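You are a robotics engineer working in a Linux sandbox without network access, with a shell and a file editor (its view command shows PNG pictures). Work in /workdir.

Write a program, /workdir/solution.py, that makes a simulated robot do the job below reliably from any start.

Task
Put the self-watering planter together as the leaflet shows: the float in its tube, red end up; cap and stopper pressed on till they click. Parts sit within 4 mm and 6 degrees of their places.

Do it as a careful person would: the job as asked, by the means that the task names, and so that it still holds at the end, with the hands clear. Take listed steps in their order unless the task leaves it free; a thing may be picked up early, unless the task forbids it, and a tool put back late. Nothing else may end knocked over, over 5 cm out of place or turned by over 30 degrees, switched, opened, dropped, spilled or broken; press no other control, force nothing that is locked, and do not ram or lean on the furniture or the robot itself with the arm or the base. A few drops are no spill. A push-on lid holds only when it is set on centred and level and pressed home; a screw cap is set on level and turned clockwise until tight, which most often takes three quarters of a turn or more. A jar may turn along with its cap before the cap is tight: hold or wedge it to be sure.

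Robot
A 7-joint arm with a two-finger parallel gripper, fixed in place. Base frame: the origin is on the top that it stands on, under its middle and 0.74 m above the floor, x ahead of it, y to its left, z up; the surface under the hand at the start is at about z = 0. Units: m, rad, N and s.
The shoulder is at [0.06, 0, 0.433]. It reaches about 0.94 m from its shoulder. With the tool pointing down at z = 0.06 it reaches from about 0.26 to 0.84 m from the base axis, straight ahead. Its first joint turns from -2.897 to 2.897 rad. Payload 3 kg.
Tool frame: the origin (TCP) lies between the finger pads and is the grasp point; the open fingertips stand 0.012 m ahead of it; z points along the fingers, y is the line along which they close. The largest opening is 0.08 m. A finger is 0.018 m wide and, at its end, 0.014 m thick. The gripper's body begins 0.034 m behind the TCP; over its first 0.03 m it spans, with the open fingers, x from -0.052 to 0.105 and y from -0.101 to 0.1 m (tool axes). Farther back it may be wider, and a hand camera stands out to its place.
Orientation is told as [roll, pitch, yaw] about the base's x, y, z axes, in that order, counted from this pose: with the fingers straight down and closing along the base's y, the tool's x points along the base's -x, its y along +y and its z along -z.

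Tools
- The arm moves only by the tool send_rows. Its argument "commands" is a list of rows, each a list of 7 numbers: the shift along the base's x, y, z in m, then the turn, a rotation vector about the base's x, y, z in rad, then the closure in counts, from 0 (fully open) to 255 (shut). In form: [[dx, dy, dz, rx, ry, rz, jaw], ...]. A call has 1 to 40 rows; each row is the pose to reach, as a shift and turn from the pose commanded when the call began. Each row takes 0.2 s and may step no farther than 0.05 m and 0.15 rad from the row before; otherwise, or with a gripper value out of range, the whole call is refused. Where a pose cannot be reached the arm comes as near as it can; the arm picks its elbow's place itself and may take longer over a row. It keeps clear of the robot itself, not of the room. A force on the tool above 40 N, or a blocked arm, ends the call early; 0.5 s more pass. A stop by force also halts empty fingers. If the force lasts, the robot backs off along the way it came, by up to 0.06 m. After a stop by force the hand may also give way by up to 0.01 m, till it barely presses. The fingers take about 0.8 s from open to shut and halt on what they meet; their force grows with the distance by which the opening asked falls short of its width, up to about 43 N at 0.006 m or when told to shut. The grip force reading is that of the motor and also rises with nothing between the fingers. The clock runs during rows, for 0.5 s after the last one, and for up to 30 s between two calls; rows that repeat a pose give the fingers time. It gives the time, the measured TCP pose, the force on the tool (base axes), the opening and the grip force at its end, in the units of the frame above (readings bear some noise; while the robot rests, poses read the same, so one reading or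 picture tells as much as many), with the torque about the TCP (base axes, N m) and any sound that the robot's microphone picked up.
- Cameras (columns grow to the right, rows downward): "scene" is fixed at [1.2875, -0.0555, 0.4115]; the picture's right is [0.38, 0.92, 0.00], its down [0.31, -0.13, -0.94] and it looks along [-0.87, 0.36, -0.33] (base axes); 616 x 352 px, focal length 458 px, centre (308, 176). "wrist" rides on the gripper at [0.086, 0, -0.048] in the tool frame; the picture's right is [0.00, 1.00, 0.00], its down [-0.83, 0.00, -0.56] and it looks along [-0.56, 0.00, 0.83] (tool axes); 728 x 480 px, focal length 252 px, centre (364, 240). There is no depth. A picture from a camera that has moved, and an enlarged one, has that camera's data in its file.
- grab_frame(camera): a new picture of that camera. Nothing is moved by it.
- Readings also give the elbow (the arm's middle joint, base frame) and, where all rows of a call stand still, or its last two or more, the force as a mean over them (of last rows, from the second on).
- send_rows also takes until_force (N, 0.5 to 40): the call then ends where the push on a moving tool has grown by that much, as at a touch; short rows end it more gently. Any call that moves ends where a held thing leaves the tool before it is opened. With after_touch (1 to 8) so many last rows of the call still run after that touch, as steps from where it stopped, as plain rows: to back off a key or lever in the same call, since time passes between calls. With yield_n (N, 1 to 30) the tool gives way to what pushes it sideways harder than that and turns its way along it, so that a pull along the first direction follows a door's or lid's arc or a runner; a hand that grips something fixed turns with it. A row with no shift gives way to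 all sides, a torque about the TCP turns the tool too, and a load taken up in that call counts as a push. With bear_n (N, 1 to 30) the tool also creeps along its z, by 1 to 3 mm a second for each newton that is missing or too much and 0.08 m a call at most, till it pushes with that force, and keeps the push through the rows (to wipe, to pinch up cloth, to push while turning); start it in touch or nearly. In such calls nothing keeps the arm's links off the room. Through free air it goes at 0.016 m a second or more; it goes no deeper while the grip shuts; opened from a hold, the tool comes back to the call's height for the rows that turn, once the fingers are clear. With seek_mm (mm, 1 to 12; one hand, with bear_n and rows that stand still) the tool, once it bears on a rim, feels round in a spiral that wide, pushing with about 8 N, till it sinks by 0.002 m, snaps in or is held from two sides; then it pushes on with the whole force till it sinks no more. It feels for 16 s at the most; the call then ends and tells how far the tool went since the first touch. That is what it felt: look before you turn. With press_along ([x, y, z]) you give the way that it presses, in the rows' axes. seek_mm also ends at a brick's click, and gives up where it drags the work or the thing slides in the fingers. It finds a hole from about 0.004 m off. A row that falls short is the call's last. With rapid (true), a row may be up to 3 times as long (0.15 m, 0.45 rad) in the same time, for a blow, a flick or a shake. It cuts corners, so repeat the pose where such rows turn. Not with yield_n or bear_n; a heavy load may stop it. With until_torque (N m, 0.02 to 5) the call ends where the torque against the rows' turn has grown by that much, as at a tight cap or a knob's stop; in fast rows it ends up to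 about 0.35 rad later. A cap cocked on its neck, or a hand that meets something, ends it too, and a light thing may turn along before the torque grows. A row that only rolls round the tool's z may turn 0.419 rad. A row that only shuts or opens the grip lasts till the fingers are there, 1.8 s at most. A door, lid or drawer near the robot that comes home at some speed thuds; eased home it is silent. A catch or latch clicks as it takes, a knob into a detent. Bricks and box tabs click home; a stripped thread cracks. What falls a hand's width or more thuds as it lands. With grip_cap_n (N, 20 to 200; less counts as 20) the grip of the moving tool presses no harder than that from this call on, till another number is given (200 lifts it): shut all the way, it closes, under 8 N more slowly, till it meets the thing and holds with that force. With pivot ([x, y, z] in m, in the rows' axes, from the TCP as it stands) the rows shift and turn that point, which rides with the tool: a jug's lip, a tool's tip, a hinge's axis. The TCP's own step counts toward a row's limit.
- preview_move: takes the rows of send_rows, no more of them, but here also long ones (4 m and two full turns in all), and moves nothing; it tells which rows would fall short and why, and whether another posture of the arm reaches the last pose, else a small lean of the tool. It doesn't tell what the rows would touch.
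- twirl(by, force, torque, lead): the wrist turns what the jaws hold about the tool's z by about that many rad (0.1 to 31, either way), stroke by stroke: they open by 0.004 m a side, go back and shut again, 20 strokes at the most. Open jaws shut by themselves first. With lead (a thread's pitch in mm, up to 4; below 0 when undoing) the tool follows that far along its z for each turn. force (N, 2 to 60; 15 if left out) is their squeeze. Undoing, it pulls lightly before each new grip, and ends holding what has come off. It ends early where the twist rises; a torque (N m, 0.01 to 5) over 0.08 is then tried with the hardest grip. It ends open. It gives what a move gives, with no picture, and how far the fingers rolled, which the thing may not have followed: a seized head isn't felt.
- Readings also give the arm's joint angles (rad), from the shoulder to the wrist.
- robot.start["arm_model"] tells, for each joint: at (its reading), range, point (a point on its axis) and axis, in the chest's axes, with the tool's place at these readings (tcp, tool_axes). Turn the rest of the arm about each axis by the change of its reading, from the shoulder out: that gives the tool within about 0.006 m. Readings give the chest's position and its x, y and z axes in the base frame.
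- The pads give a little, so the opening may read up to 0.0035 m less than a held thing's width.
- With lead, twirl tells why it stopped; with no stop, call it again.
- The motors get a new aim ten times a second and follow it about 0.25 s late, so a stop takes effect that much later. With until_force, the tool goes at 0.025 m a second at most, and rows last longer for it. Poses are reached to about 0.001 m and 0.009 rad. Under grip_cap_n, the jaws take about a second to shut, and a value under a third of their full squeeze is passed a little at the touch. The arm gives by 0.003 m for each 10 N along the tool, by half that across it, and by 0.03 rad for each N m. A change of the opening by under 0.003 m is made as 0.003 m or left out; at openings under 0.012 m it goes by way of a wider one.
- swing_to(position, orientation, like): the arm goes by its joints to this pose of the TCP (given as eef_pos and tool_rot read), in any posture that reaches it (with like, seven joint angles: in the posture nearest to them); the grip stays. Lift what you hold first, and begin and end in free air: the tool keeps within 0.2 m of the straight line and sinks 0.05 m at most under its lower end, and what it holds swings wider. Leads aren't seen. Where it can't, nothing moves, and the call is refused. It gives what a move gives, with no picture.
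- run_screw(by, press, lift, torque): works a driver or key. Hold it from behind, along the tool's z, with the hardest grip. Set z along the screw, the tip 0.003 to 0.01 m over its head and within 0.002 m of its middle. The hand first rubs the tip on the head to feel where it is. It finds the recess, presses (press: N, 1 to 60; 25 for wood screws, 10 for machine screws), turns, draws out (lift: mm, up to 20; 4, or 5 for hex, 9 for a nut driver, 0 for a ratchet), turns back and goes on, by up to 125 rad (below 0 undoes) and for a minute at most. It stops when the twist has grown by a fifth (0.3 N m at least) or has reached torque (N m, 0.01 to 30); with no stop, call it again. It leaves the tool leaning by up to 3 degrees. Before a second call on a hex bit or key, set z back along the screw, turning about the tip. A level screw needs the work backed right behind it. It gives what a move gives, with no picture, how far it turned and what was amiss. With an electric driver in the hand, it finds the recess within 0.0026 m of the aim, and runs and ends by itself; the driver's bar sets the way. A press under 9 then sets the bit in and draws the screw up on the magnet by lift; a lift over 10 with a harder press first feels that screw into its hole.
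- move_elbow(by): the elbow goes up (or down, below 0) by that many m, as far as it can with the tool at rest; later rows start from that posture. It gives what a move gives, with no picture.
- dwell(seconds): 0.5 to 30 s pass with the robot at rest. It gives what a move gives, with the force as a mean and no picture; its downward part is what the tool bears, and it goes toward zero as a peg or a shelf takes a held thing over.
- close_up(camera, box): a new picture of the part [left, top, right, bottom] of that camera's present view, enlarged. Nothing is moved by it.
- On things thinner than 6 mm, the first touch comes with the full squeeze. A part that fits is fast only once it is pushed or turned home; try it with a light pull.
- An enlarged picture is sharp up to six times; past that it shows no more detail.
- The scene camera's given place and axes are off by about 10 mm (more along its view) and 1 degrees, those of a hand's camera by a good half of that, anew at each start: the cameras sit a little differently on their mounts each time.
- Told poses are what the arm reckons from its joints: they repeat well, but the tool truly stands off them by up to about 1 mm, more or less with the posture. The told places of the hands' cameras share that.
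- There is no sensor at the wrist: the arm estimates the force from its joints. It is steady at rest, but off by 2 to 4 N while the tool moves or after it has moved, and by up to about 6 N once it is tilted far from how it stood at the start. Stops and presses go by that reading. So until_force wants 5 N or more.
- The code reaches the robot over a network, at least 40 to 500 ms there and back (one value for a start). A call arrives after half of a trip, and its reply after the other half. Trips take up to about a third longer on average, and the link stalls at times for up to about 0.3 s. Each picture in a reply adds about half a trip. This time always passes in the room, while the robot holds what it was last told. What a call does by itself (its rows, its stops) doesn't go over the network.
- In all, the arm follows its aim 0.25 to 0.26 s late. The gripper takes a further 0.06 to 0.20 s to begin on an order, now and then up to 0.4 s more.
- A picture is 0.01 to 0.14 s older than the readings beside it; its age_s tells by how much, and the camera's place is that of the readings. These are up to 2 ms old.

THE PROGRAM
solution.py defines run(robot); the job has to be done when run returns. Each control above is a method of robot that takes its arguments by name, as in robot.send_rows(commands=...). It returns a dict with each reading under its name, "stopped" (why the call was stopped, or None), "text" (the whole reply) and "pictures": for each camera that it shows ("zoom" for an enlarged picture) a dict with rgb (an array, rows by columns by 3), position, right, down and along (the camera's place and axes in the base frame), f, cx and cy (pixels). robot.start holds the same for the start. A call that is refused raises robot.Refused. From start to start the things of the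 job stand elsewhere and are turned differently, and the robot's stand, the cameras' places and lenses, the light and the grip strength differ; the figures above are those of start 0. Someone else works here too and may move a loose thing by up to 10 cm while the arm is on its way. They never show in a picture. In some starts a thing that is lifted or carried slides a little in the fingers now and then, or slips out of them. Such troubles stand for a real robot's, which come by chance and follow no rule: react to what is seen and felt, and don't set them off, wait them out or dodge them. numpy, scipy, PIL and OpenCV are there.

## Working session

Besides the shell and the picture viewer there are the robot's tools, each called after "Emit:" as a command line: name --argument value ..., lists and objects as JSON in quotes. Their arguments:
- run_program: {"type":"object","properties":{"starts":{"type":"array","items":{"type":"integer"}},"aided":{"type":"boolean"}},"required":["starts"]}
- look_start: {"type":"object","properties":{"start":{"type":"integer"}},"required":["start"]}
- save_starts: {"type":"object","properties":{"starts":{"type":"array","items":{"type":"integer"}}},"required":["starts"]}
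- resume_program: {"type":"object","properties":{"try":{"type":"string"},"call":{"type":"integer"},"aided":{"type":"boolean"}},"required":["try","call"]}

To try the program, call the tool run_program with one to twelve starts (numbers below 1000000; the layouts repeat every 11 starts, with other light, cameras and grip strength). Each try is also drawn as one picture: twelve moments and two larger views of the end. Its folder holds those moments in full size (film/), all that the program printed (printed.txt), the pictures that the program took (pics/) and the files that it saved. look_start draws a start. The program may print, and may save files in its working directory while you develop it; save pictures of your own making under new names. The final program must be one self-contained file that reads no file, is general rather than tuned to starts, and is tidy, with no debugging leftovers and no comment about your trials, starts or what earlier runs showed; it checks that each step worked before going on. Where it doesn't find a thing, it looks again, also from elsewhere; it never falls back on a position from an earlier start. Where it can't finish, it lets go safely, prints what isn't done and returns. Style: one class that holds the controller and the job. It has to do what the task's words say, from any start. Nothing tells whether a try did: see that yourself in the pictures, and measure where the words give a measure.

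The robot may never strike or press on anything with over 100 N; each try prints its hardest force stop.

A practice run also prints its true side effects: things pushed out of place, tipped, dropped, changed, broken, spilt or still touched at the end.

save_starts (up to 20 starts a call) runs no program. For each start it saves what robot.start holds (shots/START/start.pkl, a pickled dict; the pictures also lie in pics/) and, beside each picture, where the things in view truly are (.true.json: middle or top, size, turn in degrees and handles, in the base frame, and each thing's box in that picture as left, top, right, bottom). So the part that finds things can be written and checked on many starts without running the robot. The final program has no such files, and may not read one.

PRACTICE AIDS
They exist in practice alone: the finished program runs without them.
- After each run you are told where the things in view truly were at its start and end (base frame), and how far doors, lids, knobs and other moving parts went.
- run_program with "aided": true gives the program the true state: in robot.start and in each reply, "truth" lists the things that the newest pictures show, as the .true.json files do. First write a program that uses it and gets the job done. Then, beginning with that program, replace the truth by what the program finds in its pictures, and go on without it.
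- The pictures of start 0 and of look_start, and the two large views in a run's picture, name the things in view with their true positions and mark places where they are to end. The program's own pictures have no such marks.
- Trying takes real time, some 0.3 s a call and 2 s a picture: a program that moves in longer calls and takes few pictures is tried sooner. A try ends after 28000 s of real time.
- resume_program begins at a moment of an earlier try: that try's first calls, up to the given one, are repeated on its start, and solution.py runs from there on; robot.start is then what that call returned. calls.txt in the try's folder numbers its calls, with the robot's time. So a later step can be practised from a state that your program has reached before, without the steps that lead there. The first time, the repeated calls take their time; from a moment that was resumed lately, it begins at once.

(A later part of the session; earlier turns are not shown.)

```bash
cd /workdir; ls; wc -l src/*.py; cat mk.sh; cat dev/drops.txt; cat dev/resume.txt; cat src/a_geometry.py src/b_parts.py
```

```text
__pycache__
dev
mk.sh
mont.py
pics
runs
shots
solution.py
src
src_025
src_029
start0
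v
  254 src/a_geometry.py
  228 src/b_parts.py
  412 src/c_vision.py
  907 src/d_job.py
 1801 total
#!/bin/sh
cd /workdir
if [ "$1" = final ]; then cat src/*.py > solution.py; else cat src/*.py dev/trace.py > solution.py; fi
python3 -m py_compile solution.py && wc -l solution.py
dict(deck=[R()],stopper=[R()],tube=[R()],float=[R()],cap=[R()],basket=[R()],seedling=[R()])
/workdir/runs/027_start8/state_145.pkl
"""Assembles the self-watering planter in the order of its leaflet.

The wrist camera finds every part by fitting its outline; grasps and paths are
chosen against a model of the hand and of what stands around. Every step is
checked, and repeated from a new look where it did not work.
"""
import copy
import heapq
import itertools
from types import SimpleNamespace

import cv2
import numpy as np
from scipy.spatial import cKDTree
from scipy.spatial.transform import Rotation

UP = np.array([0.0, 0.0, 1.0])
CUBE = np.array(list(itertools.product((-1, 1), repeat=3)))


# ---------------------------------------------------------------- geometry

def turn(rotvec):
    return Rotation.from_rotvec(rotvec).as_matrix()


def frame(position=(0, 0, 0), axes=None):
    out = np.eye(4)
    out[:3, 3] = position
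    if axes is not None:
        out[:3, :3] = axes
    return out


def upright(x, y, z, yaw=0.0):
    return frame((x, y, z), turn(yaw * UP))


def apply(place, points):
    return np.asarray(points) @ place[:3, :3].T + place[:3, 3]


def local(place, points):
    return (np.asarray(points) - place[:3, 3]) @ place[:3, :3]


def heading(place):
    return np.arctan2(place[1, 0], place[0, 0])


def tilt(place):
    return np.arccos(np.clip(place[2, 2], -1, 1))


def wrap(angle, period=2 * np.pi):
    return (angle + period / 2) % period - period / 2


def norm(vectors):
    return np.linalg.norm(vectors, axis=-1)


def ramp(value, start, end):
    return np.clip((value - start) / (end - start), 0, 1)


def ring(radius, z, x=0.0, count=36):
    angle = np.arange(count) * 2 * np.pi / count
    return np.stack([x + radius * np.cos(angle), radius * np.sin(angle), np.full(count, z)], 1)


def lathe(*profile):
    return np.vstack([ring(radius, z) for radius, z in profile])


def rounded_rectangle(length, width, radius, z):
    points = ring(radius, z, count=24) @ turn(UP * np.pi / 24).T
    points[:, :2] += np.sign(points[:, :2]) * [length / 2 - radius, width / 2 - radius]
    return points


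def box(x, y, z):
    """A box from its three ranges, as [middle, half size]."""
    ranges = np.array([x, y, z], float)
    return np.stack([ranges.mean(1), np.ptp(ranges, axis=1) / 2])


def corners(boxes):
    return (boxes[:, None, 0] + CUBE * boxes[:, None, 1]).reshape(-1, 3)


def box_skin(block, step=0.005):
    """Points on the faces of a box."""
    lines = [np.linspace(-half, half, int(2 * half / step) + 2) for half in block[1]]
    points = np.stack(np.meshgrid(*lines), -1).reshape(-1, 3)
    return block[0] + points[(abs(points) > block[1] - 1e-9).any(1)]


def balls(points, radius):
    return np.c_[points, np.full(len(points), radius)]


def round_skin(*profile, step=0.005):
    """Points on the surface that a profile of (radius, z) sweeps."""
    rings = []
    for a, b in itertools.pairwise(np.array(profile, float)):
        for radius, z in np.linspace(a, b, int(norm(b - a) / step) + 2):
            rings.append(ring(radius, z, count=int(2 * np.pi * radius / step) + 1))
    return np.vstack(rings)


def best_first(starts, judge, budget):
    """Paths over a lattice, each as the states of its cells, in the order of the rank of their ends.

    judge(cell, path so far) gives (rank, state), or None where the cell is barred.
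    """
    queue, seen, cells, path = [], set(), starts, []
    while len(seen) < budget:
        for cell in set(cells) - seen:
            seen.add(cell)
            verdict = judge(np.array(cell), path)
            if verdict:
                heapq.heappush(queue, (verdict[0] + 0.002 * len(path), cell, [*path, verdict[1]]))
        if not queue:
            return
        _, cell, path = heapq.heappop(queue)
        yield path
        cells = [tuple(cell + side * step) for side in (-1, 1) for step in np.eye(len(cell), dtype=int)]


# ---------------------------------------------------------------- the robot
# A pose of the hand is (x, y, z, yaw, lean, roll). Its yaw is not wrapped, so it also tells how far the wrist is wound.
# A lean above 0 raises the camera's side of the hand.

SHOULDER = np.array([0.06, 0.0, 0.433])
UPPER_ARM, FOREARM, LINK_RADIUS, WRIST_RADIUS = 0.327, 0.393, 0.07, 0.09
WRIST_WIND = (-2.077, 3.648)
SHELF_FRONT, SHELF_LEVEL, WALL = 0.1, 0.58, 0.36
FINGERS_DOWN = np.diag([-1.0, 1.0, -1.0])
MOUNTING_PLATE = box((-0.2, 0.148), (-0.135, 0.2145), (0.066, 0.1))
POLE = box((-0.19, -0.14), (0.147, 0.197), (0.1, 0.7))
ROBOT_SKIN = np.vstack([box_skin(MOUNTING_PLATE, 0.008),
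                        round_skin((0.045, 0.1), (0.045, 0.112), (0.025, 0.112), (0.025, 0.7), step=0.012) + POLE[0] * [1, 1, 0],
                        round_skin((0.13, 0), (0.13, 0.066), step=0.01),
                        round_skin((0.1, 0.1), (0.1, 0.35), (0.13, 0.38), (0.13, 0.55), step=0.02) + SHOULDER * [1, 1, 0]])


def tool_frame(pose):
    return frame(pose[:3], Rotation.from_euler('ZYX', pose[3:]).as_matrix() @ FINGERS_DOWN)


def azimuth(point):
    return np.arctan2(point[1] - SHOULDER[1], point[0] - SHOULDER[0])


def pose_of(tool, yaw=None):
    """The pose of a tool frame, with the yaw nearest to the given one, or else to the middle of the wrist's range."""
    pose = np.r_[tool[:3, 3], Rotation.from_matrix(tool[:3, :3] @ FINGERS_DOWN).as_euler('ZYX')]
    yaw = azimuth(apply(tool, -0.207 * UP)) + np.mean(WRIST_WIND) if yaw is None else yaw
    pose[3] = yaw + wrap(pose[3] - yaw)
    return pose


def shifted(pose, shift):
    return pose + np.r_[shift, 0, 0, 0]


def arm_joints(pose):
    """Where the flange, the wrist and the elbow stand for a pose, with the elbow up."""
    tool = tool_frame(pose)
    flange = apply(tool, -0.207 * UP)
    outward = (flange - SHOULDER) * [1, 1, 0]
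    across = outward - (outward @ tool[:3, 2]) * tool[:3, 2]
    wrist = flange - 0.088 * across / norm(across)
    span = norm(wrist - SHOULDER)
    bend = np.arccos(np.clip((span ** 2 + UPPER_ARM ** 2 - FOREARM ** 2) / (2 * span * UPPER_ARM), -1, 1))
    rise = np.arcsin((wrist - SHOULDER)[2] / span) + bend
    return flange, wrist, SHOULDER + UPPER_ARM * (np.cos(rise) * outward / norm(outward) + np.sin(rise) * UP)


def strain(pose, row):
    """A rough measure of how awkward a pose is for the arm: 0 at ease, above 1 out of bounds.

    row is the frame of the line of work, with y away from the robot: the wall behind it may carry shelves.
    """
    flange, wrist, elbow = arm_joints(pose)
    stretch, wind = norm(wrist - SHOULDER), pose[3] - azimuth(flange)
    past_pole = abs(azimuth(wrist) - 0.1 * np.sign(azimuth(wrist)))
    links = local(row, np.vstack([flange, np.linspace(wrist, elbow, 5)])) + LINK_RADIUS
    shelved = np.maximum(np.minimum(links[:, 1] - SHELF_FRONT, links[:, 2] - SHELF_LEVEL), links[:, 1] - WALL).max()
    return max(0, (stretch - 0.66) / 0.054, (0.27 - stretch) / 0.06, (past_pole - 1.75) / 0.35, 1 + shelved / 0.02,
               (WRIST_WIND[0] + 0.5 - wind) / 0.55, (wind - WRIST_WIND[1] + 0.5) / 0.55)


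def finger_boxes(gap):
    """Both fingers, from the tips back, and last the palm."""
    half = gap / 2
    sections = [(0.009, 0.0, 0.015, -0.0095, 0.012), (0.0105, 0.002, 0.020, -0.021, -0.0095),
                (0.0105, 0.005, 0.026, -0.034, -0.021)]
    fingers = [box((-x, x), sorted((side * (half + inner), side * (half + outer))), (back, front))
               for x, inner, outer, back, front in sections for side in (-1, 1)]
    return np.array([*fingers, box((-0.021, 0.021), (-0.102, 0.102), (-0.05, -0.034))])


def hand_bodies(gap, camera):
    """The hand as (frame, boxes) in the tool's frame."""
    housing = [box((-0.026, 0.026), (-0.102, 0.102), (-0.07, -0.05)),
               box((-0.032, 0.032), (-0.102, 0.102), (-0.105, -0.07)),
               box((-0.053, -0.02), (-0.017, 0.017), (-0.085, -0.043)),
               box((-0.045, 0.045), (-0.088, 0.045), (-0.15, -0.105)),
               box((-0.06, 0.06), (-0.06, 0.06), (-0.27, -0.15))]
    return [(np.eye(4), np.vstack([finger_boxes(gap), housing])),
            (camera, np.array([box((-0.017, 0.017), (-0.017, 0.017), (-0.03, 0.002))])),
            (frame((0.06, 0, -0.08), turn([0, -0.58, 0])), np.array([box((-0.04, 0.04), (-0.012, 0.012), (-0.01, 0.01))]))]


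def distance(place, boxes, obstacles, enough=0.02):
    """The least distance of boxes at a place from obstacles (x, y, z, radius); below 0 where they overlap."""
    points, ends = local(place, obstacles[:, :3]), corners(boxes)
    near = ((points > ends.min(0) - 2 * enough) & (points < ends.max(0) + 2 * enough)).all(1)
    beyond = abs(points[near, None] - boxes[:, 0]) - boxes[:, 1]
    apart = norm(np.maximum(beyond, 0)) + np.minimum(beyond.max(-1), 0)
    return (apart - obstacles[near, 3:]).min(initial=enough)


def clearance(pose, bodies, obstacles, enough=0.02, floor=True):
    """The least distance of bodies that ride on the tool from obstacles and from the table."""
    tool = tool_frame(pose)
    return min(min(distance(tool @ place, boxes, obstacles, enough),
                   apply(tool @ place, corners(boxes))[:, 2].min() if floor else enough) for place, boxes in bodies)


def spread(poses, step, angle):
    """The poses along straight legs through the given ones, the first left out."""
    out = []
    for a, b in itertools.pairwise(poses):
        count = np.ceil(max(norm(b[:3] - a[:3]) / step, abs(b[3:] - a[3:]).sum() / angle, 1))
        out.extend(np.linspace(a, b, int(count) + 1)[1:])
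    return out


def sweep(start, goal):
    """Poses that lead from one pose to another round the robot's column."""
    ends = np.array([[azimuth(pose), norm((pose - np.r_[SHOULDER, 0, 0, 0])[:2]), *pose[2:]] for pose in (start, goal)])
    count = int(max(abs(ends[1] - ends[0]) / [0.3, 9, 9, 0.9, 9, 9])) + 2
    return [np.r_[SHOULDER[:2] + radius * np.array([np.cos(angle), np.sin(angle)]), rest]
            for angle, radius, *rest in np.linspace(*ends, count)]


def eased(pose, straighten):
    """A pose like this one at an easy distance from the robot, where the hand can turn freely."""
    outward = pose[:2] - SHOULDER[:2]
    radius = np.clip(norm(outward), 0.36, 0.6)
    return np.r_[SHOULDER[:2] + outward * radius / norm(outward), pose[2:4], pose[4:] * (not straighten)]


# ---------------------------------------------------------------- the parts
# A part's own frame has its origin under the middle of its foot.

BASKET_HOLES = (0.056, -0.056)
GAUGE_HOLE = 0.108
RACK = box((-0.113, -0.01), (-0.065, -0.025), (0.009, 0.035))
TUBE_SOCKET = np.array([-0.09, -0.045, 0.009])


def shape(name, solids, holes=(), symmetry=0.0, sunk=False):
    """How a part looks: convex solids with their colours, and the rims of holes through the first of them.

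    symmetry is the turn about z after which it looks the same (0: round); walls hide the near edges of a sunk one.
    """
    points = np.vstack([solid for solid, _ in solids])
    return SimpleNamespace(name=name, solids=solids, holes=holes, symmetry=symmetry, sunk=sunk, colour=solids[0][1],
                           size=np.ptp(solids[0][0], axis=0), middle=points[:, 2].max() / 2 * UP)


def part(looks, skin, seated=None, sure=0.7, stances=(), astray=(), low_level=None):
    """A part: how it looks, loose and seated, points on its skin, and the support that makes a find of it sure.

    stances are the hand's (cost, lean, level of the fingertips over the foot) in taking it.
    astray are other looks that it has away from the board; at low_level it can be taken as well when it lies.
    """
    low, high = skin.min(0), skin.max(0)
    shares = [(1, 1, 1)] if looks.symmetry else [(1, 0.38, 1), (0.75, 0.75, 1), (0.38, 1, 1)]
    bounds = np.array([[low + high, (high - low) * share] for share in shares]) / 2
    return SimpleNamespace(**vars(looks), skin=skin, bounds=bounds, seated=seated or looks, sure=sure,
                           stances=stances, astray=astray, low_level=low_level)


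def gentle(level):
    leans = (0.0, -0.12, 0.12, -0.22, 0.22, -0.32, 0.32, -0.42, 0.42, 0.55, -0.5, 0.68)
    return [(0.15 * rank, lean, level) for rank, lean in enumerate(leans)]


def make_parts():
    walls = box_skin(box((-0.135, 0.135), (-0.05, 0.05), (0.02, 0.07)), 0.004)
    walls = np.vstack([walls[(abs(walls[:, :2]) > [0.134, 0.049]).any(1)], walls * [0.963, 0.9, 1]])
    walls = walls[(abs(walls[:, :2]) > [0.129, 0.044]).any(1) & (walls[:, 2] > 0.03)]
    trough = part(shape('trough', [(np.vstack([rounded_rectangle(0.264, 0.097, 0.011, 0.001),
                                               rounded_rectangle(0.2698, 0.098, 0.011, 0.0685),
                                               rounded_rectangle(0.267, 0.095, 0.01, 0.07)]), 'teal')],
                        symmetry=np.pi), walls, sure=0.6)

    board_top = box_skin(box((-0.135, 0.135), (-0.08, 0.08), (0.009, 0.009)), 0.008)
    board = part(shape('board', [(np.vstack([rounded_rectangle(0.27, 0.16, 0.001, z) for z in (0, 0.009)]), 'wood')],
                       symmetry=np.pi),
                 np.vstack([board_top, box_skin(RACK)]), sure=0.5)

    plate = [(np.vstack([rounded_rectangle(0.2553, 0.0853, 0.007, z) for z in (0, 0.005)]), 'clay'),
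             (lathe((0.0152, 0.005), (0.0152, 0.024)), 'clay')]
    bores = list(zip((*BASKET_HOLES, GAUGE_HOLE), (0.025, 0.025, 0.0123)))
    holes = [(ring(radius, 0, x), ring(radius, 0.005, x)) for x, radius in bores]
    top = box_skin(box((-0.128, 0.128), (-0.043, 0.043), (0.005, 0.005)))
    for x, radius in bores:
        top = top[norm(top[:, :2] - [x, 0]) > radius]
    deck = part(shape('deck', plate, holes, 2 * np.pi),
                np.vstack([top, round_skin((0.0152, 0.005), (0.0152, 0.024), (0.011, 0.024))]),
                shape('deck', plate, holes, 2 * np.pi, sunk=True), sure=0.72, stances=gentle(0.0075))

    head = (lathe((0.0143, 0.009), (0.0153, 0.01), (0.0153, 0.0228), (0.0141, 0.024)), 'blue')
    stopper = part(shape('stopper', [head, (lathe((0.0096, 0), (0.0096, 0.009)), 'blue')]),
                   round_skin((0.0096, 0), (0.0153, 0.009), (0.0153, 0.024), (0, 0.024)), shape('stopper', [head]),
                   sure=0.7, stances=gentle(0.0105))

    collar = (lathe((0.0155, 0.0535), (0.0155, 0.0585)), 'smoke')
    tube = part(shape('tube', [collar, (lathe((0.01125, 0), (0.01125, 0.104)), 'clear')]),
                np.vstack([round_skin((0.01125, 0), (0.01125, 0.104)), ring(0.0155, 0.056)]),
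                shape('tube', [collar, (lathe((0.01125, 0.0585), (0.01125, 0.104)), 'clear')]),
                sure=0.62, stances=gentle(0.079), low_level=0.012,
                astray=[shape('tube', [(lathe((0.01125, 0), (0.01125, 0.104)), 'glass'), (collar[0], 'grey')])])

    knob = (lathe((0.005, 0.0685), (0.006, 0.0695), (0.006, 0.086), (0.0045, 0.088)), 'red')
    float_ = part(shape('float', [knob, (lathe((0.002, 0.036), (0.002, 0.0685)), 'red'),
                                  (lathe((0.007, 0), (0.007, 0.035)), 'clear')]),
                  round_skin((0.007, 0), (0.007, 0.036), (0.002, 0.038), (0.002, 0.066), (0.006, 0.0685),
                             (0.006, 0.088), (0, 0.088)),
                  shape('float', [(knob[0], 'pink')]), sure=0.5, stances=gentle(0.072),
                  low_level=0.006)

    cap = part(shape('cap', [(lathe((0.015, 0), (0.015, 0.013), (0.014, 0.014)), 'green')]),
               round_skin((0.015, 0), (0.015, 0.014), (0, 0.014)), sure=0.7, stances=gentle(0.003))

    rim = (lathe((0.029, 0.035), (0.029, 0.046)), 'black')
    basket = part(shape('basket', [rim, (lathe((0.0188, 0), (0.0223, 0.035)), 'black')]),
                  round_skin((0.0188, 0), (0.0223, 0.035), (0.029, 0.035), (0.029, 0.046), (0.021, 0.046)),
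                  shape('basket', [rim]), sure=0.72, stances=gentle(0.038), low_level=0.01)

    leaves = [(np.reshape(rim_mm, (-1, 3)) / 1000, 'green') for rim_mm in (
        (-0.5, 0, 79, 5.5, 1, 81.5, 11.5, 5.5, 87, 11.5, 11.5, 91, 7.5, 20, 93.5,
         0, 33, 94.5, -5, 23, 94, -10.5, 12.5, 93, -11, 5.5, 87.5, -6.5, 1.5, 83),
        (0, -1.5, 79, -7, -2.5, 81.5, -11, -8, 85.5, -10.5, -14.5, 89, -5.5, -23.5, 90,
         0, -33.5, 91, 5.5, -24, 90, 10, -16.5, 89, 12, -9, 85.5, 9, -3.5, 80.5))]
    leaf = np.vstack([ring(share, 0, count=20) * [0.013, 0.018, 0] + [0, 0.018, 0] for share in (1, 0.5)])
    leaf[:, 2] = np.interp(leaf[:, 1], (0, 0.006, 0.0125, 0.036), (0.077, 0.0855, 0.09, 0.093))
    crown = ((0.0186, 0.042), (0.0182, 0.051), (0.0165, 0.053))
    seedling = part(shape('seedling', [(lathe((0.0134, 0), (0.0144, 0.001), *crown), 'soil')] + leaves, symmetry=np.pi),
                    np.vstack([round_skin((0.0144, 0), *crown, (0.002, 0.053), (0.002, 0.078)), leaf, leaf * [1, -1, 1]]),
                    shape('seedling', [(lathe(*crown), 'soil')] + leaves, symmetry=np.pi),
                    sure=0.55,
                    stances=((0, 0.8, 0.041), (0.15, 0.87, 0.041), (0.3, 0.73, 0.041), (1, 0.66, 0.043), (9, 0.0, 0.0485)),
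                    low_level=0.015)
    return trough, board, deck, stopper, tube, float_, cap, basket, seedling


TROUGH, BOARD, DECK, STOPPER, TUBE, FLOAT, CAP, BASKET, SEEDLING = make_parts()
CAP_MOUTH = shape('mouth', [(ring(0.0113, 0), 'grey')])
PAD_CORNER = np.array([0.009, 0.049, 0.01])
OPEN_PADS = shape('pads', [((PAD_CORNER - [[0, 0, 0], [0, 0.007, 0], [0, 0.007, 0.015], [0, 0, 0.015]]) * [1, side, 1],
                            'rubber') for side in (-1, 1)])


def motion(kind, before, after):
    """The least motion that takes a part from one place to another, as far as its looks tell."""
    flips = (0, np.pi) if kind.symmetry == np.pi else (0,)
    return max((after @ upright(0, 0, 0, flip) @ np.linalg.inv(before) for flip in flips), key=np.trace)


def grounded(kind, axes):
    """A part on the ground, turned so, with its middle over the origin."""
    return frame(np.r_[-(axes @ kind.skin.mean(0))[:2], -(kind.skin @ axes[2]).min()], axes)


def laid(kind, angle):
    return grounded(kind, turn([0, angle, 0]))


def on_side(kind, side=1):
    return min((laid(kind, side * angle) for angle in np.arange(1.2, 1.9, 0.02)),
               key=lambda place: apply(place, kind.skin.mean(0))[2])


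def standing(looks):
    """The ways in which a part may stand, as far as its first solid tells them apart."""
    oblong = looks.size[0] > 1.2 * looks.size[1]
    return [upright(0, 0, 0, yaw) for yaw in (np.arange(24) * np.pi / 24 if oblong else [0])]


def fallen(kind):
    """The other ways in which a part may come to lie, by their kind: on its side and upside down."""
    if kind is DECK:
        return []
    side = on_side(kind)
    sides = [[upright(0, 0, 0, yaw) @ side for yaw in half + np.arange(12) * np.pi / 12] for half in (0, np.pi)]
    return sides + [[laid(kind, np.pi)]] * (kind in (STOPPER, BASKET))


def girth(kind, level):
    """How wide a part is for pads whose tips are at that level over its foot."""
    return 2 * norm(kind.skin[abs(kind.skin[:, 2] - level - 0.009) < 0.009, :2]).max()


def canonical(kind, place):
    """The same place of a round part, turned about its own axis so that its x points up as far as it can."""
    return place if kind.symmetry else place @ upright(0, 0, 0, np.arctan2(place[2, 1], place[2, 0]))


def grips_across(kind, place):
    """(cost, tool frame, the part's frame, width) of the ways to take a part by its sides."""
    spins, stances = [(0, spin) for spin in np.arange(48) * np.pi / 24], kind.stances
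    erect = not (kind.symmetry or 0.3 < tilt(place) < 2.8)
    if tilt(place) > 0.3:
        levels = enumerate(filter(None, (kind.stances[0][2], kind.low_level)))
        stances = [(0.6 * abs(lean) + rank, lean, level) for rank, level in levels for lean in np.arange(-3.1, 3.15, 0.1)]
        if tilt(place) < 2.8:
            spins = [(5 * abs(roll), np.arctan2(place[2, 1], place[2, 0]) + side + roll)
                     for side in (0, np.pi) for roll in (0, 0.3, -0.3)]
    for (cost, lean, level), (extra, spin) in itertools.product(stances, spins):
        height = level + max(0.012 * np.cos(lean) + 0.009 * abs(np.sin(lean)), 0.006)
        spun = place @ upright(0, 0, 0, spin)
        tool = spun @ tool_frame(np.array([0.003 * (kind is SEEDLING) * np.sin(lean), 0, height, 0, lean, 0]))
        yield cost + extra, tool, spun if erect else canonical(kind, place), girth(kind, level)


def grips_along(kind, place):
    """The same for taking a short part that lies on its side by its ends."""
    radius, length = kind.skin.max(0)[[0, 2]]
    spun = canonical(kind, place)
    for side, lean in itertools.product((1, -1), np.arange(-0.3, 0.8, 0.15)) if length < 0.05 else ():
        above = frame((radius / 2, 0, length / 2), np.array([[0, 0, 1], [-side, 0, 0], [0, -side, 0]]))
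        yield 3 + abs(lean), spun @ above @ tool_frame(np.array([0, 0, 0, 0, lean, 0])), spun, length


def grips(kind, place, ground):
    """The ways to have a part between the pads. A lying one may be met askew: the closing pads then square it."""
    lying = 1.1 < tilt(place) < 2.0
    for cost, tool, held, width in [*grips_across(kind, place), *(grips_along(kind, place) if lying else ())]:
        rise = max(0, ground + 0.002 - apply(tool, corners(finger_boxes(width + 0.009)[:2]))[:, 2].min())
        if tool[2, 2] > -0.6 or rise > abs(tool[2, :3]) @ [0.009, 0, 0.012] - 0.003:
            continue
        tool[:3, 3] += rise * (UP - tool[2, 1] * tool[:3, 1]) / (1 - tool[2, 1] ** 2)
        for skew in (0, 0.2, -0.2, 0.4, -0.4) if lying and (abs(tool[2, 1]) < 0.1 or cost >= 3) else (0,):
            pose = pose_of(frame(tool[:3, 3], turn(skew * UP) @ tool[:3, :3]))
            yield SimpleNamespace(cost=cost + 15 * skew ** 2, pose=pose, grasp=np.linalg.inv(tool) @ held, width=width,
                                  span=width / np.cos(skew) + 0.021 * abs(np.tan(skew)))


def shoving(skin, way, ground, *angles):
    """The pose in which the shut hand, turned by these angles, stands on the ground just behind a thing to push it that way."""
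    tips = apply(tool_frame(np.r_[0, 0, 0, angles]), corners(finger_boxes(0)[:4]))
    middle, tips = skin.mean(0), tips - [0, 0, tips[:, 2].min() - ground - 0.0025]
    tips = tips[tips[:, 2] < max(skin[:, 2].max(), ground + 0.015)]
    foot = tips[tips[:, 2] < ground + 0.012].mean(0) * [1, 1, 0]
    back = ((tips - foot) @ way).max() - ((skin - middle) @ way).min() + 0.006
    lowest = apply(tool_frame(np.r_[0, 0, 0, angles]), corners(finger_boxes(0)[:2]))[:, 2].min()
    return np.r_[(middle - foot - back * way)[:2], ground + 0.0025 - lowest, angles]


FINGERTIPS = np.vstack([box_skin(block, 0.002) for block in finger_boxes(0.08)[:2]])


def hooked(x, y, *angles):
    """The pose in which the open hand, turned by these angles, dips its lower fingertip into a hole of the lying deck."""
    points = apply(tool_frame(np.r_[0, 0, 0, angles]), FINGERTIPS)
    low = points[:, 2].min()
    dipped = points[points[:, 2] < low + 0.004, :2]
    return np.r_[[x, y] - (dipped.min(0) + dipped.max(0)) / 2, 0.0012 - low, angles]


def towed(place, hole, to):
    """Where the lying deck trails to when its hole at that x is dragged a short way, to a point."""
    shift = np.r_[to - apply(place, [hole, 0, 0])[:2], 0]
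    swing = hole * (place[:3, 1] @ shift) / (0.07 ** 2 + hole ** 2)
    return frame(shift) @ place @ upright(hole, 0, 0, swing) @ frame((-hole, 0, 0))
```

```bash
cd /workdir; sed -n 1,330p src/c_vision.py
```

```text
# ---------------------------------------------------------------- vision

# How much a pixel looks like a colour, from its log(red/green), log(blue/green) and brightness.
COLOURS = {
    'teal': lambda r, b, v: ramp(r, -0.04, -0.2) * ramp(b, 0.33, 0.22) * ramp(b, -0.3, -0.18),
    'clay': lambda r, b, v: ramp(r + 0.35 * b, 0.05, 0.12) * ramp(r - b, 0.25, 0.5) * ramp(r, 0.85, 0.7),
    'wood': lambda r, b, v: ramp(r - b, 0.08, 0.2) * ramp(r, 0.3, 0.24) * ramp(r, -0.04, 0.02),
    'blue': lambda r, b, v: ramp(r, -0.2, -0.45) * ramp(b, 0.15, 0.3),
    'green': lambda r, b, v: ramp(r, -0.04, -0.16) * ramp(b, -0.1, -0.24),
    'red': lambda r, b, v: ramp(r, 0.5, 0.9),
    'pink': lambda r, b, v: ramp(r + b, 0.08, 0.25),
    'black': lambda r, b, v: ramp(v, 85, 45) * ramp(abs(r - b), 0.45, 0.2) * ramp(abs(r), 0.3, 0.15),
    'rubber': lambda r, b, v: ramp(v, 110, 70),
    'soil': lambda r, b, v: ramp(r + 0.35 * b, 0.09, 0.17) * ramp(r + b, -0.32, -0.16) * ramp(v, 115, 75),
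    'glass': lambda r, b, v: ramp(r, -0.22, -0.15) * ramp(v, 45, 70),
    'smoke': lambda r, b, v: ramp(b - r, -0.2, 0.0) * ramp(b - r, 0.35, 0.22) * ramp(v, 45, 70),
}


def colour_cast(rgb):
    """The gains that make the nearly grey pixels of a picture grey."""
    pixels = rgb[::4, ::4].reshape(-1, 3) + 1.0
    grey = pixels[(np.ptp(pixels, axis=1) < 0.22 * pixels.max(1)) & (pixels.min(1) > 70)]
    return 1 / np.median(grey / grey.mean(1, keepdims=True), axis=0)


def make_view(picture, gains, mount):
    """A picture with its camera; told is the camera's given frame, eye the corrected one."""
    axes = np.stack([picture['right'], picture['down'], picture['along']], 1)
    told = frame(picture['position'], Rotation.from_matrix(axes).as_matrix())
    exposure = np.clip(165 / np.percentile(picture['rgb'][::4, ::4].mean(-1), 85), 1, 2)
    height, width = picture['rgb'].shape[:2]
    return SimpleNamespace(rgb=(picture['rgb'] * gains * exposure).astype(np.float32), told=told, eye=told @ mount,
                           f=picture['f'], centre=np.array([picture['cx'], picture['cy']]) - 0.5, maps={},
                           grain=np.sqrt(max(1.0, picture['f'] / 252)), depth=np.full((height // 4, width // 4), 9.0))


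def screened(view, bodies):
    """The view, knowing what the bodies (frame, boxes) hide from it."""
    rows, columns = view.depth.shape
    directions = rays(view, np.stack(np.meshgrid(np.arange(columns), np.arange(rows)), -1) * 4 + 1.5)
    depth = np.full(view.depth.shape, 9.0)
    for place, boxes in bodies:
        start, along = local(place, view.eye[:3, 3]), directions @ place[:3, :3] + 1e-9
        for middle, half in boxes:
            a, b = (middle - half - start) / along, (middle + half - start) / along
            enter, leave = np.minimum(a, b).max(-1), np.maximum(a, b).min(-1)
            depth = np.minimum(depth, np.where((enter < leave) & (enter > 0), enter, 9.0))
    return SimpleNamespace(**{**vars(view), 'depth': np.minimum(view.depth, cv2.erode(depth, np.ones((3, 3))))})


def rays(view, pixels):
    slope = (pixels - view.centre) / view.f
    return np.concatenate([slope, np.ones_like(slope[..., :1])], -1) @ view.eye[:3, :3].T


def project(view, points):
    seen = local(view.eye, points)
    return view.centre + view.f * seen[..., :2] / np.maximum(seen[..., 2:], 0.005)


def in_sight(view, points):
    pixels, depth = project(view, points), local(view.eye, points)[..., 2]
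    limit = np.array(view.rgb.shape[1::-1])
    cell = (np.clip(pixels, 0, limit - 1) // 4).astype(int)
    inside = ((pixels > 5) & (pixels < limit - 6)).all(-1)
    return inside & (depth > 0.02) & (depth < view.depth[cell[..., 1], cell[..., 0]])


def sample(image, pixels):
    flat = pixels.reshape(-1, 2).astype(np.float32)
    padded = np.resize(flat, (len(flat) // 1024 + 1, 1024, 2))
    values = cv2.remap(image, padded, None, cv2.INTER_LINEAR, borderMode=cv2.BORDER_REPLICATE)
    return values.reshape(-1, *image.shape[2:])[:len(flat)].reshape(*pixels.shape[:-1], *image.shape[2:])


def likeness(view, colour):
    if not view.maps:
        smooth = cv2.GaussianBlur(view.rgb, (0, 0), 0.6 * view.grain)
        log = np.log(smooth + 6)
        view.maps['tones'] = log[..., 0] - log[..., 1], log[..., 2] - log[..., 1], smooth.mean(-1)
    if colour not in view.maps:
        view.maps[colour] = COLOURS[colour](*view.maps['tones']).astype(np.float32)
        if colour == 'glass':
            like = view.maps[colour] * tint(view.maps['tones'][0], min(0.07 * view.f / view.eye[2, 3], 200))
            view.maps[colour] = cv2.morphologyEx(like, cv2.MORPH_OPEN, cv2.getStructuringElement(cv2.MORPH_ELLIPSE, (7, 7)))
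    return view.maps[colour]


def tint(redness, window):
    """How much less red each pixel is than its surroundings, as behind clear plastic."""
    around = cv2.medianBlur(np.clip(128 + 300 * redness, 0, 255).astype(np.uint8), int(window) | 1)
    return ramp((around - 128.0) / 300 - redness, 0.01, 0.055).astype(np.float32)


def blinded(view, colours, things):
    """The view, blind to these colours where they belong to the things, given as (looks, place)."""
    for looks, place in things:
        for solid, colour in looks.solids:
            if colour in colours:
                hull = cv2.convexHull(project(view, apply(place, solid)).round().astype(np.int32))
                cv2.polylines(cv2.fillConvexPoly(likeness(view, colour), hull, 0), [hull], True, 0, 3)
    return view


def polygon_sides(polygon):
    """Length and outward normal of each side."""
    sides = np.roll(polygon, -1, 0) - polygon
    lengths = norm(sides) + 1e-9
    normals = sides[:, ::-1] * [1, -1] / lengths[:, None]
    return lengths, normals * np.sign(((polygon - polygon.mean(0)) * normals).sum())


def within(polygon, pixels):
    return ((pixels[:, None] - polygon) * polygon_sides(polygon)[1]).sum(-1).max(1) < 0.5


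def outline(view, looks, place, count=140):
    """A silhouette as far as it is in sight: its points, their outward normals in the picture and their colours."""
    loops = []
    for solid, colour in looks.solids:
        points = apply(place, solid)
        hull = cv2.convexHull(project(view, points).astype(np.float32), returnPoints=False)[:, 0]
        loops.append((points[hull], colour, None))
    covers = [project(view, loop[0]) for loop in loops]
    for rims in looks.holes:
        for rim, other in (rims, rims[::-1]):
            loops.append((apply(place, rim), looks.colour, project(view, apply(place, other))))
    spacing = sum(polygon_sides(cover)[0].sum() for cover in covers) / count
    out = []
    for index, (loop, colour, opening) in enumerate(loops):
        lengths, normals = polygon_sides(project(view, loop))
        ends = np.cumsum(lengths)
        along = np.arange(spacing / 2, ends[-1], spacing)
        side = np.searchsorted(ends, along)
        share = ((ends[side] - along) / lengths[side])[:, None]
        points, normals = loop[side] * share + np.roll(loop, -1, 0)[side] * (1 - share), normals[side]
        pixels, keep = project(view, points), np.ones(len(side), bool)
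        for other, cover in enumerate(covers):
            if other != (index if opening is None else 0) and loops[other][1] not in ('clear', 'glass'):
                keep &= ~within(cover, pixels)
        if opening is not None:
            keep, normals = keep & within(opening, pixels), -normals
        if looks.sunk and index == 0:
            keep &= ((project(view, points + 0.007 * UP) - pixels) * normals).sum(1) > 0
        out.append((points[keep], normals[keep], np.full(keep.sum(), colour)))
    points, normals, colours = (np.concatenate(column) for column in zip(*out))
    seen = in_sight(view, points)
    return SimpleNamespace(points=points[seen], normals=normals[seen], colours=colours[seen],
                           share=seen.sum() / max(len(seen), 1))


def find_edges(view, line, reach):
    """How far (pixels) the picture's edge lies from each point of an outline, up to reach (m); nan where none shows."""
    unit = view.grain / 2
    steps = int(max(reach * view.f / np.median(local(view.eye, line.points)[:, 2]) / unit, 3)) + 6
    offsets = np.arange(-steps, steps + 1) * unit
    pixels = project(view, line.points)[:, None] + offsets[:, None] * line.normals[:, None]
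    sideways = 3 * unit * line.normals[:, None, ::-1] * [1, -1]
    profile = sum(sample(view.rgb, pixels + k * sideways) for k in (-1, 0, 1)) / 3
    slope = norm(profile[:, 8:-4] - profile[:, 4:-8])
    change = np.ones_like(slope)
    for colour in set(line.colours) & COLOURS.keys():
        like = sample(likeness(view, colour), pixels[line.colours == colour])
        change[line.colours == colour] = (like[:, :-12] + like[:, 2:-10] - like[:, 12:] - like[:, 10:-2]) / 2
    offsets = offsets[6:-6]
    peak = np.zeros(slope.shape, bool)
    peak[:, 1:-1] = (slope[:, 1:-1] >= slope[:, :-2]) & (slope[:, 1:-1] > slope[:, 2:])
    merit = (peak & (change > 0.3) & (slope > 7)) * change * np.sqrt(slope) * (1 - 0.5 * abs(offsets) / offsets[-1])
    rows, best = np.arange(len(slope)), np.clip(merit.argmax(1), 1, len(offsets) - 2)
    before, at, after = (slope[rows, best + k] for k in (-1, 0, 1))
    fine = 0.5 * (before - after) / np.minimum(before - 2 * at + after, -1e-6)
    return np.where(merit.max(1) > 0, offsets[best] + unit * fine, np.nan)


def support(view, looks, place):
    """The share of a silhouette that the picture bears out; it counts less where little of it is in sight."""
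    line = outline(view, looks, place)
    own = line.colours != 'clear'
    if own.sum() < 12:
        return 0.0
    slack = max(view.grain, 0.001 * view.f / local(view.eye, place[:3, 3])[2])
    return np.mean(abs(find_edges(view, line, 0.0012)[own]) < slack) * min(1, line.share / 0.6)


def edge_terms(view, looks, place, reach):
    """Misfits of an outline, the points they belong to, and how a shift of each point changes its misfit."""
    line = outline(view, looks, place)
    if len(line.points) < 10:
        return np.zeros(0), np.zeros((0, 3)), np.zeros((0, 3))
    misfit = find_edges(view, line, reach)
    found = np.isfinite(misfit)
    seen, normals = local(view.eye, line.points[found]), line.normals[found]
    gradient = np.c_[normals, -(normals * seen[:, :2]).sum(1) / seen[:, 2]] * view.f / seen[:, 2:]
    return misfit[found] / view.grain, line.points[found], gradient @ view.eye[:3, :3].T / view.grain


def motion_terms(points, gradient, pivot):
    gradient = gradient @ pivot[:3, :3]
    return np.c_[gradient, np.cross(local(pivot, points), gradient)]


def nudged(place, pivot, step):
    return pivot @ frame(step[:3], turn(step[3:])) @ np.linalg.inv(pivot) @ place


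def robust_step(terms, misfit, give, moved, scale):
    """One reweighted least-squares step; give is how far each unknown is expected to stray from where it began."""
    terms, step = terms * give, np.zeros(len(give))
    for _ in range(5):
        weighted = terms.T / (1 + ((misfit - terms @ step) / scale) ** 2)
        step = np.linalg.solve(weighted @ terms + np.eye(len(give)), weighted @ misfit - moved / (give + 1e-12))
    return step * give


def align(views, looks, place, give, reach=0.004, pivot=None):
    """Moves a silhouette onto the edges in the views, by shifts and turns in the pivot's frame."""
    pivot = upright(*apply(place, looks.middle)) if pivot is None else pivot
    if looks.name != 'seedling':
        return pulled(views, looks, place, give, reach, pivot)
    fits = (pulled(views, looks, place @ upright(0, 0, 0, flip), give, reach, pivot) for flip in (0, np.pi))
    return max(fits, key=lambda fit: sum(support(view, looks, fit) for view in views))


def pulled(views, looks, place, give, reach, pivot):
    give, moved = np.array(give, float), np.zeros(6)
    for share in (1, 0.7, 0.4, 0.2, 0.1):
        terms = [edge_terms(view, looks, place, reach * share) for view in views]
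        misfit, points, gradient = map(np.concatenate, zip(*terms))
        if len(misfit) > 10:
            step = robust_step(motion_terms(points, gradient, pivot), misfit, give, moved,
                               max(0.4, np.median(abs(misfit))))
            place, moved = nudged(place, pivot, step), moved + step
    return place


def contrast(view, looks, place, shifts=np.zeros((1, 3)), colours=None):
    """How much more a silhouette has its colours inside than outside, for each shift of it."""
    line = outline(view, looks, place, 60)
    margin = 0.8 * search_step(looks) * line.normals @ view.eye[:3, :2].T
    total, seen = np.zeros(len(shifts)), np.zeros(len(shifts))
    for colour in set(line.colours) & (colours or COLOURS.keys()):
        like, own = likeness(view, colour), line.colours == colour
        points = shifts[:, None] + line.points[own]
        step = sample(like, project(view, points - margin[own])) - sample(like, project(view, points + margin[own]))
        visible = in_sight(view, points)
        total, seen = total + (step * visible).sum(1), seen + visible.sum(1)
    return total / np.maximum(seen, max(12, 0.6 * (line.colours == looks.colour).sum() / max(line.share, 0.01)))


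def search_step(looks):
    return np.clip(np.sort(looks.size)[1] / 10, 0.002, 0.008)


def matches(view, looks, rests, near, radius):
    """The places whose silhouettes suit the picture's colours best; rests are the ways to lie at x = y = 0."""
    like, step = likeness(view, looks.colour), search_step(looks)
    line = np.arange(-radius, radius + step, step)
    grid = np.stack(np.meshgrid(near[0] + line, near[1] + line, [0.0]), -1).reshape(-1, 3)
    grid = grid[(abs(project(view, grid + rests[0][2, 3] * UP) - view.centre) < 1.3 * view.centre).all(1)]
    core = looks.solids[0][0]
    core = (0.8 * core + 0.2 * core.mean(0))[::len(core) // 12 + 1]
    found = []
    for rest in rests:
        filled = sample(like, project(view, grid[:, None] + apply(rest, core))).mean(1)
        cells = grid[np.argsort(-filled)[:min((filled > 0.4).sum(), 5000)]]
        tiles = np.unique(cells // max(0.08, looks.size[0]), axis=0, return_inverse=True)[1].ravel()
        for tile in np.unique(tiles):
            group = cells[tiles == tile]
            scores = contrast(view, looks, frame(group.mean(0)) @ rest, group - group.mean(0), {looks.colour})
            found += [(scores[k], frame(group[k]) @ rest) for k in np.argsort(-scores)[:40] if scores[k] > 0.25]
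    best = []
    for _, place in sorted(found, key=lambda entry: -entry[0]):
        if len(best) < 5 and all(norm(apply(place, core.mean(0)) - apply(other, core.mean(0))) > 6 * step
                                 for other in best):
            best.append(place)
    return best


def settled(view, looks, place, level):
    """A place moved along the line of sight till its origin is at that level."""
    ray = apply(place, looks.solids[0][0].mean(0)) - view.eye[:3, 3]
    return frame(ray * (level - place[2, 3]) / ray[2]) @ place


def right_way(views, looks, place):
    """The place, turned end for end or upside down where the part's holes or its mouth tell so."""
    if looks.holes:
        return max((place, place @ upright(0, 0, 0, np.pi)),
                   key=lambda option: sum(contrast(view, looks, option)[0] for view in views))
    if looks is CAP:
        flipped = place @ frame(2 * looks.middle, turn([0, np.pi, 0]))
        facing, averted = sorted((place, flipped), key=lambda option: local(option, views[-1].eye[:3, 3])[2])
        return facing if support(views[-1], CAP_MOUTH, facing) > 0.5 else averted
    return place


def detect(view, looks, rests, near, radius, ground=lambda point: 0.0):
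    """(support, place) of whatever resembles a part, the best first; ground gives the level under a point."""
    found = []
    for place in matches(view, looks, [frame(ground(near) * UP) @ rest for rest in rests], near, radius):
        place = settled(view, looks, place, place[2, 3] + ground(place[:3, 3]) - ground(near))
        if looks.symmetry and looks.size[0] < 1.2 * looks.size[1]:
            place = max((place @ upright(0, 0, 0, spin) for spin in np.arange(12) * np.pi / 12),
                        key=lambda spun: contrast(view, looks, spun)[0])
        give = (0.01, 0.01, 0.008 * (looks.size[0] > 0.1), 0, 0, 0.2 if looks.symmetry or tilt(place) > 0.5 else 0)
        place = align([view], looks, place, give, max(0.004, 0.04 * looks.size[0]))
        if looks.holes:
            place = align([view], looks, right_way([view], looks, place), give)
        found.append((support(view, looks, place), place))
    return sorted(found, key=lambda entry: -entry[0])


def fill(views, looks, middles, turns):
    """How well a part fills its colours in the views, for many places of its first solid's middle and many turns."""
    total, core = 0, looks.solids[0][0].mean(0)
    for index, (solid, colour) in enumerate(looks.solids):
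        if colour in COLOURS:
            skin = solid[::len(solid) // 24 | 1] - solid.mean(0)
            outward = skin / np.maximum(np.ptp(solid, axis=0), 0.01)
            outward *= search_step(looks) / norm(outward)[:, None]
            points = np.vstack([0.5 * skin, skin - 0.7 * outward, skin + 1.5 * outward]) + solid.mean(0) - core
            points = middles[:, None] + points @ turns.as_matrix().transpose(0, 2, 1)
            weights = np.repeat([0.4, 1, -0.7], len(skin)) / len(skin) * (0.4 if index else 1)
            for view in views:
                total += np.where(in_sight(view, points), sample(likeness(view, colour), project(view, points)), 0.4) @ weights
    return total
```

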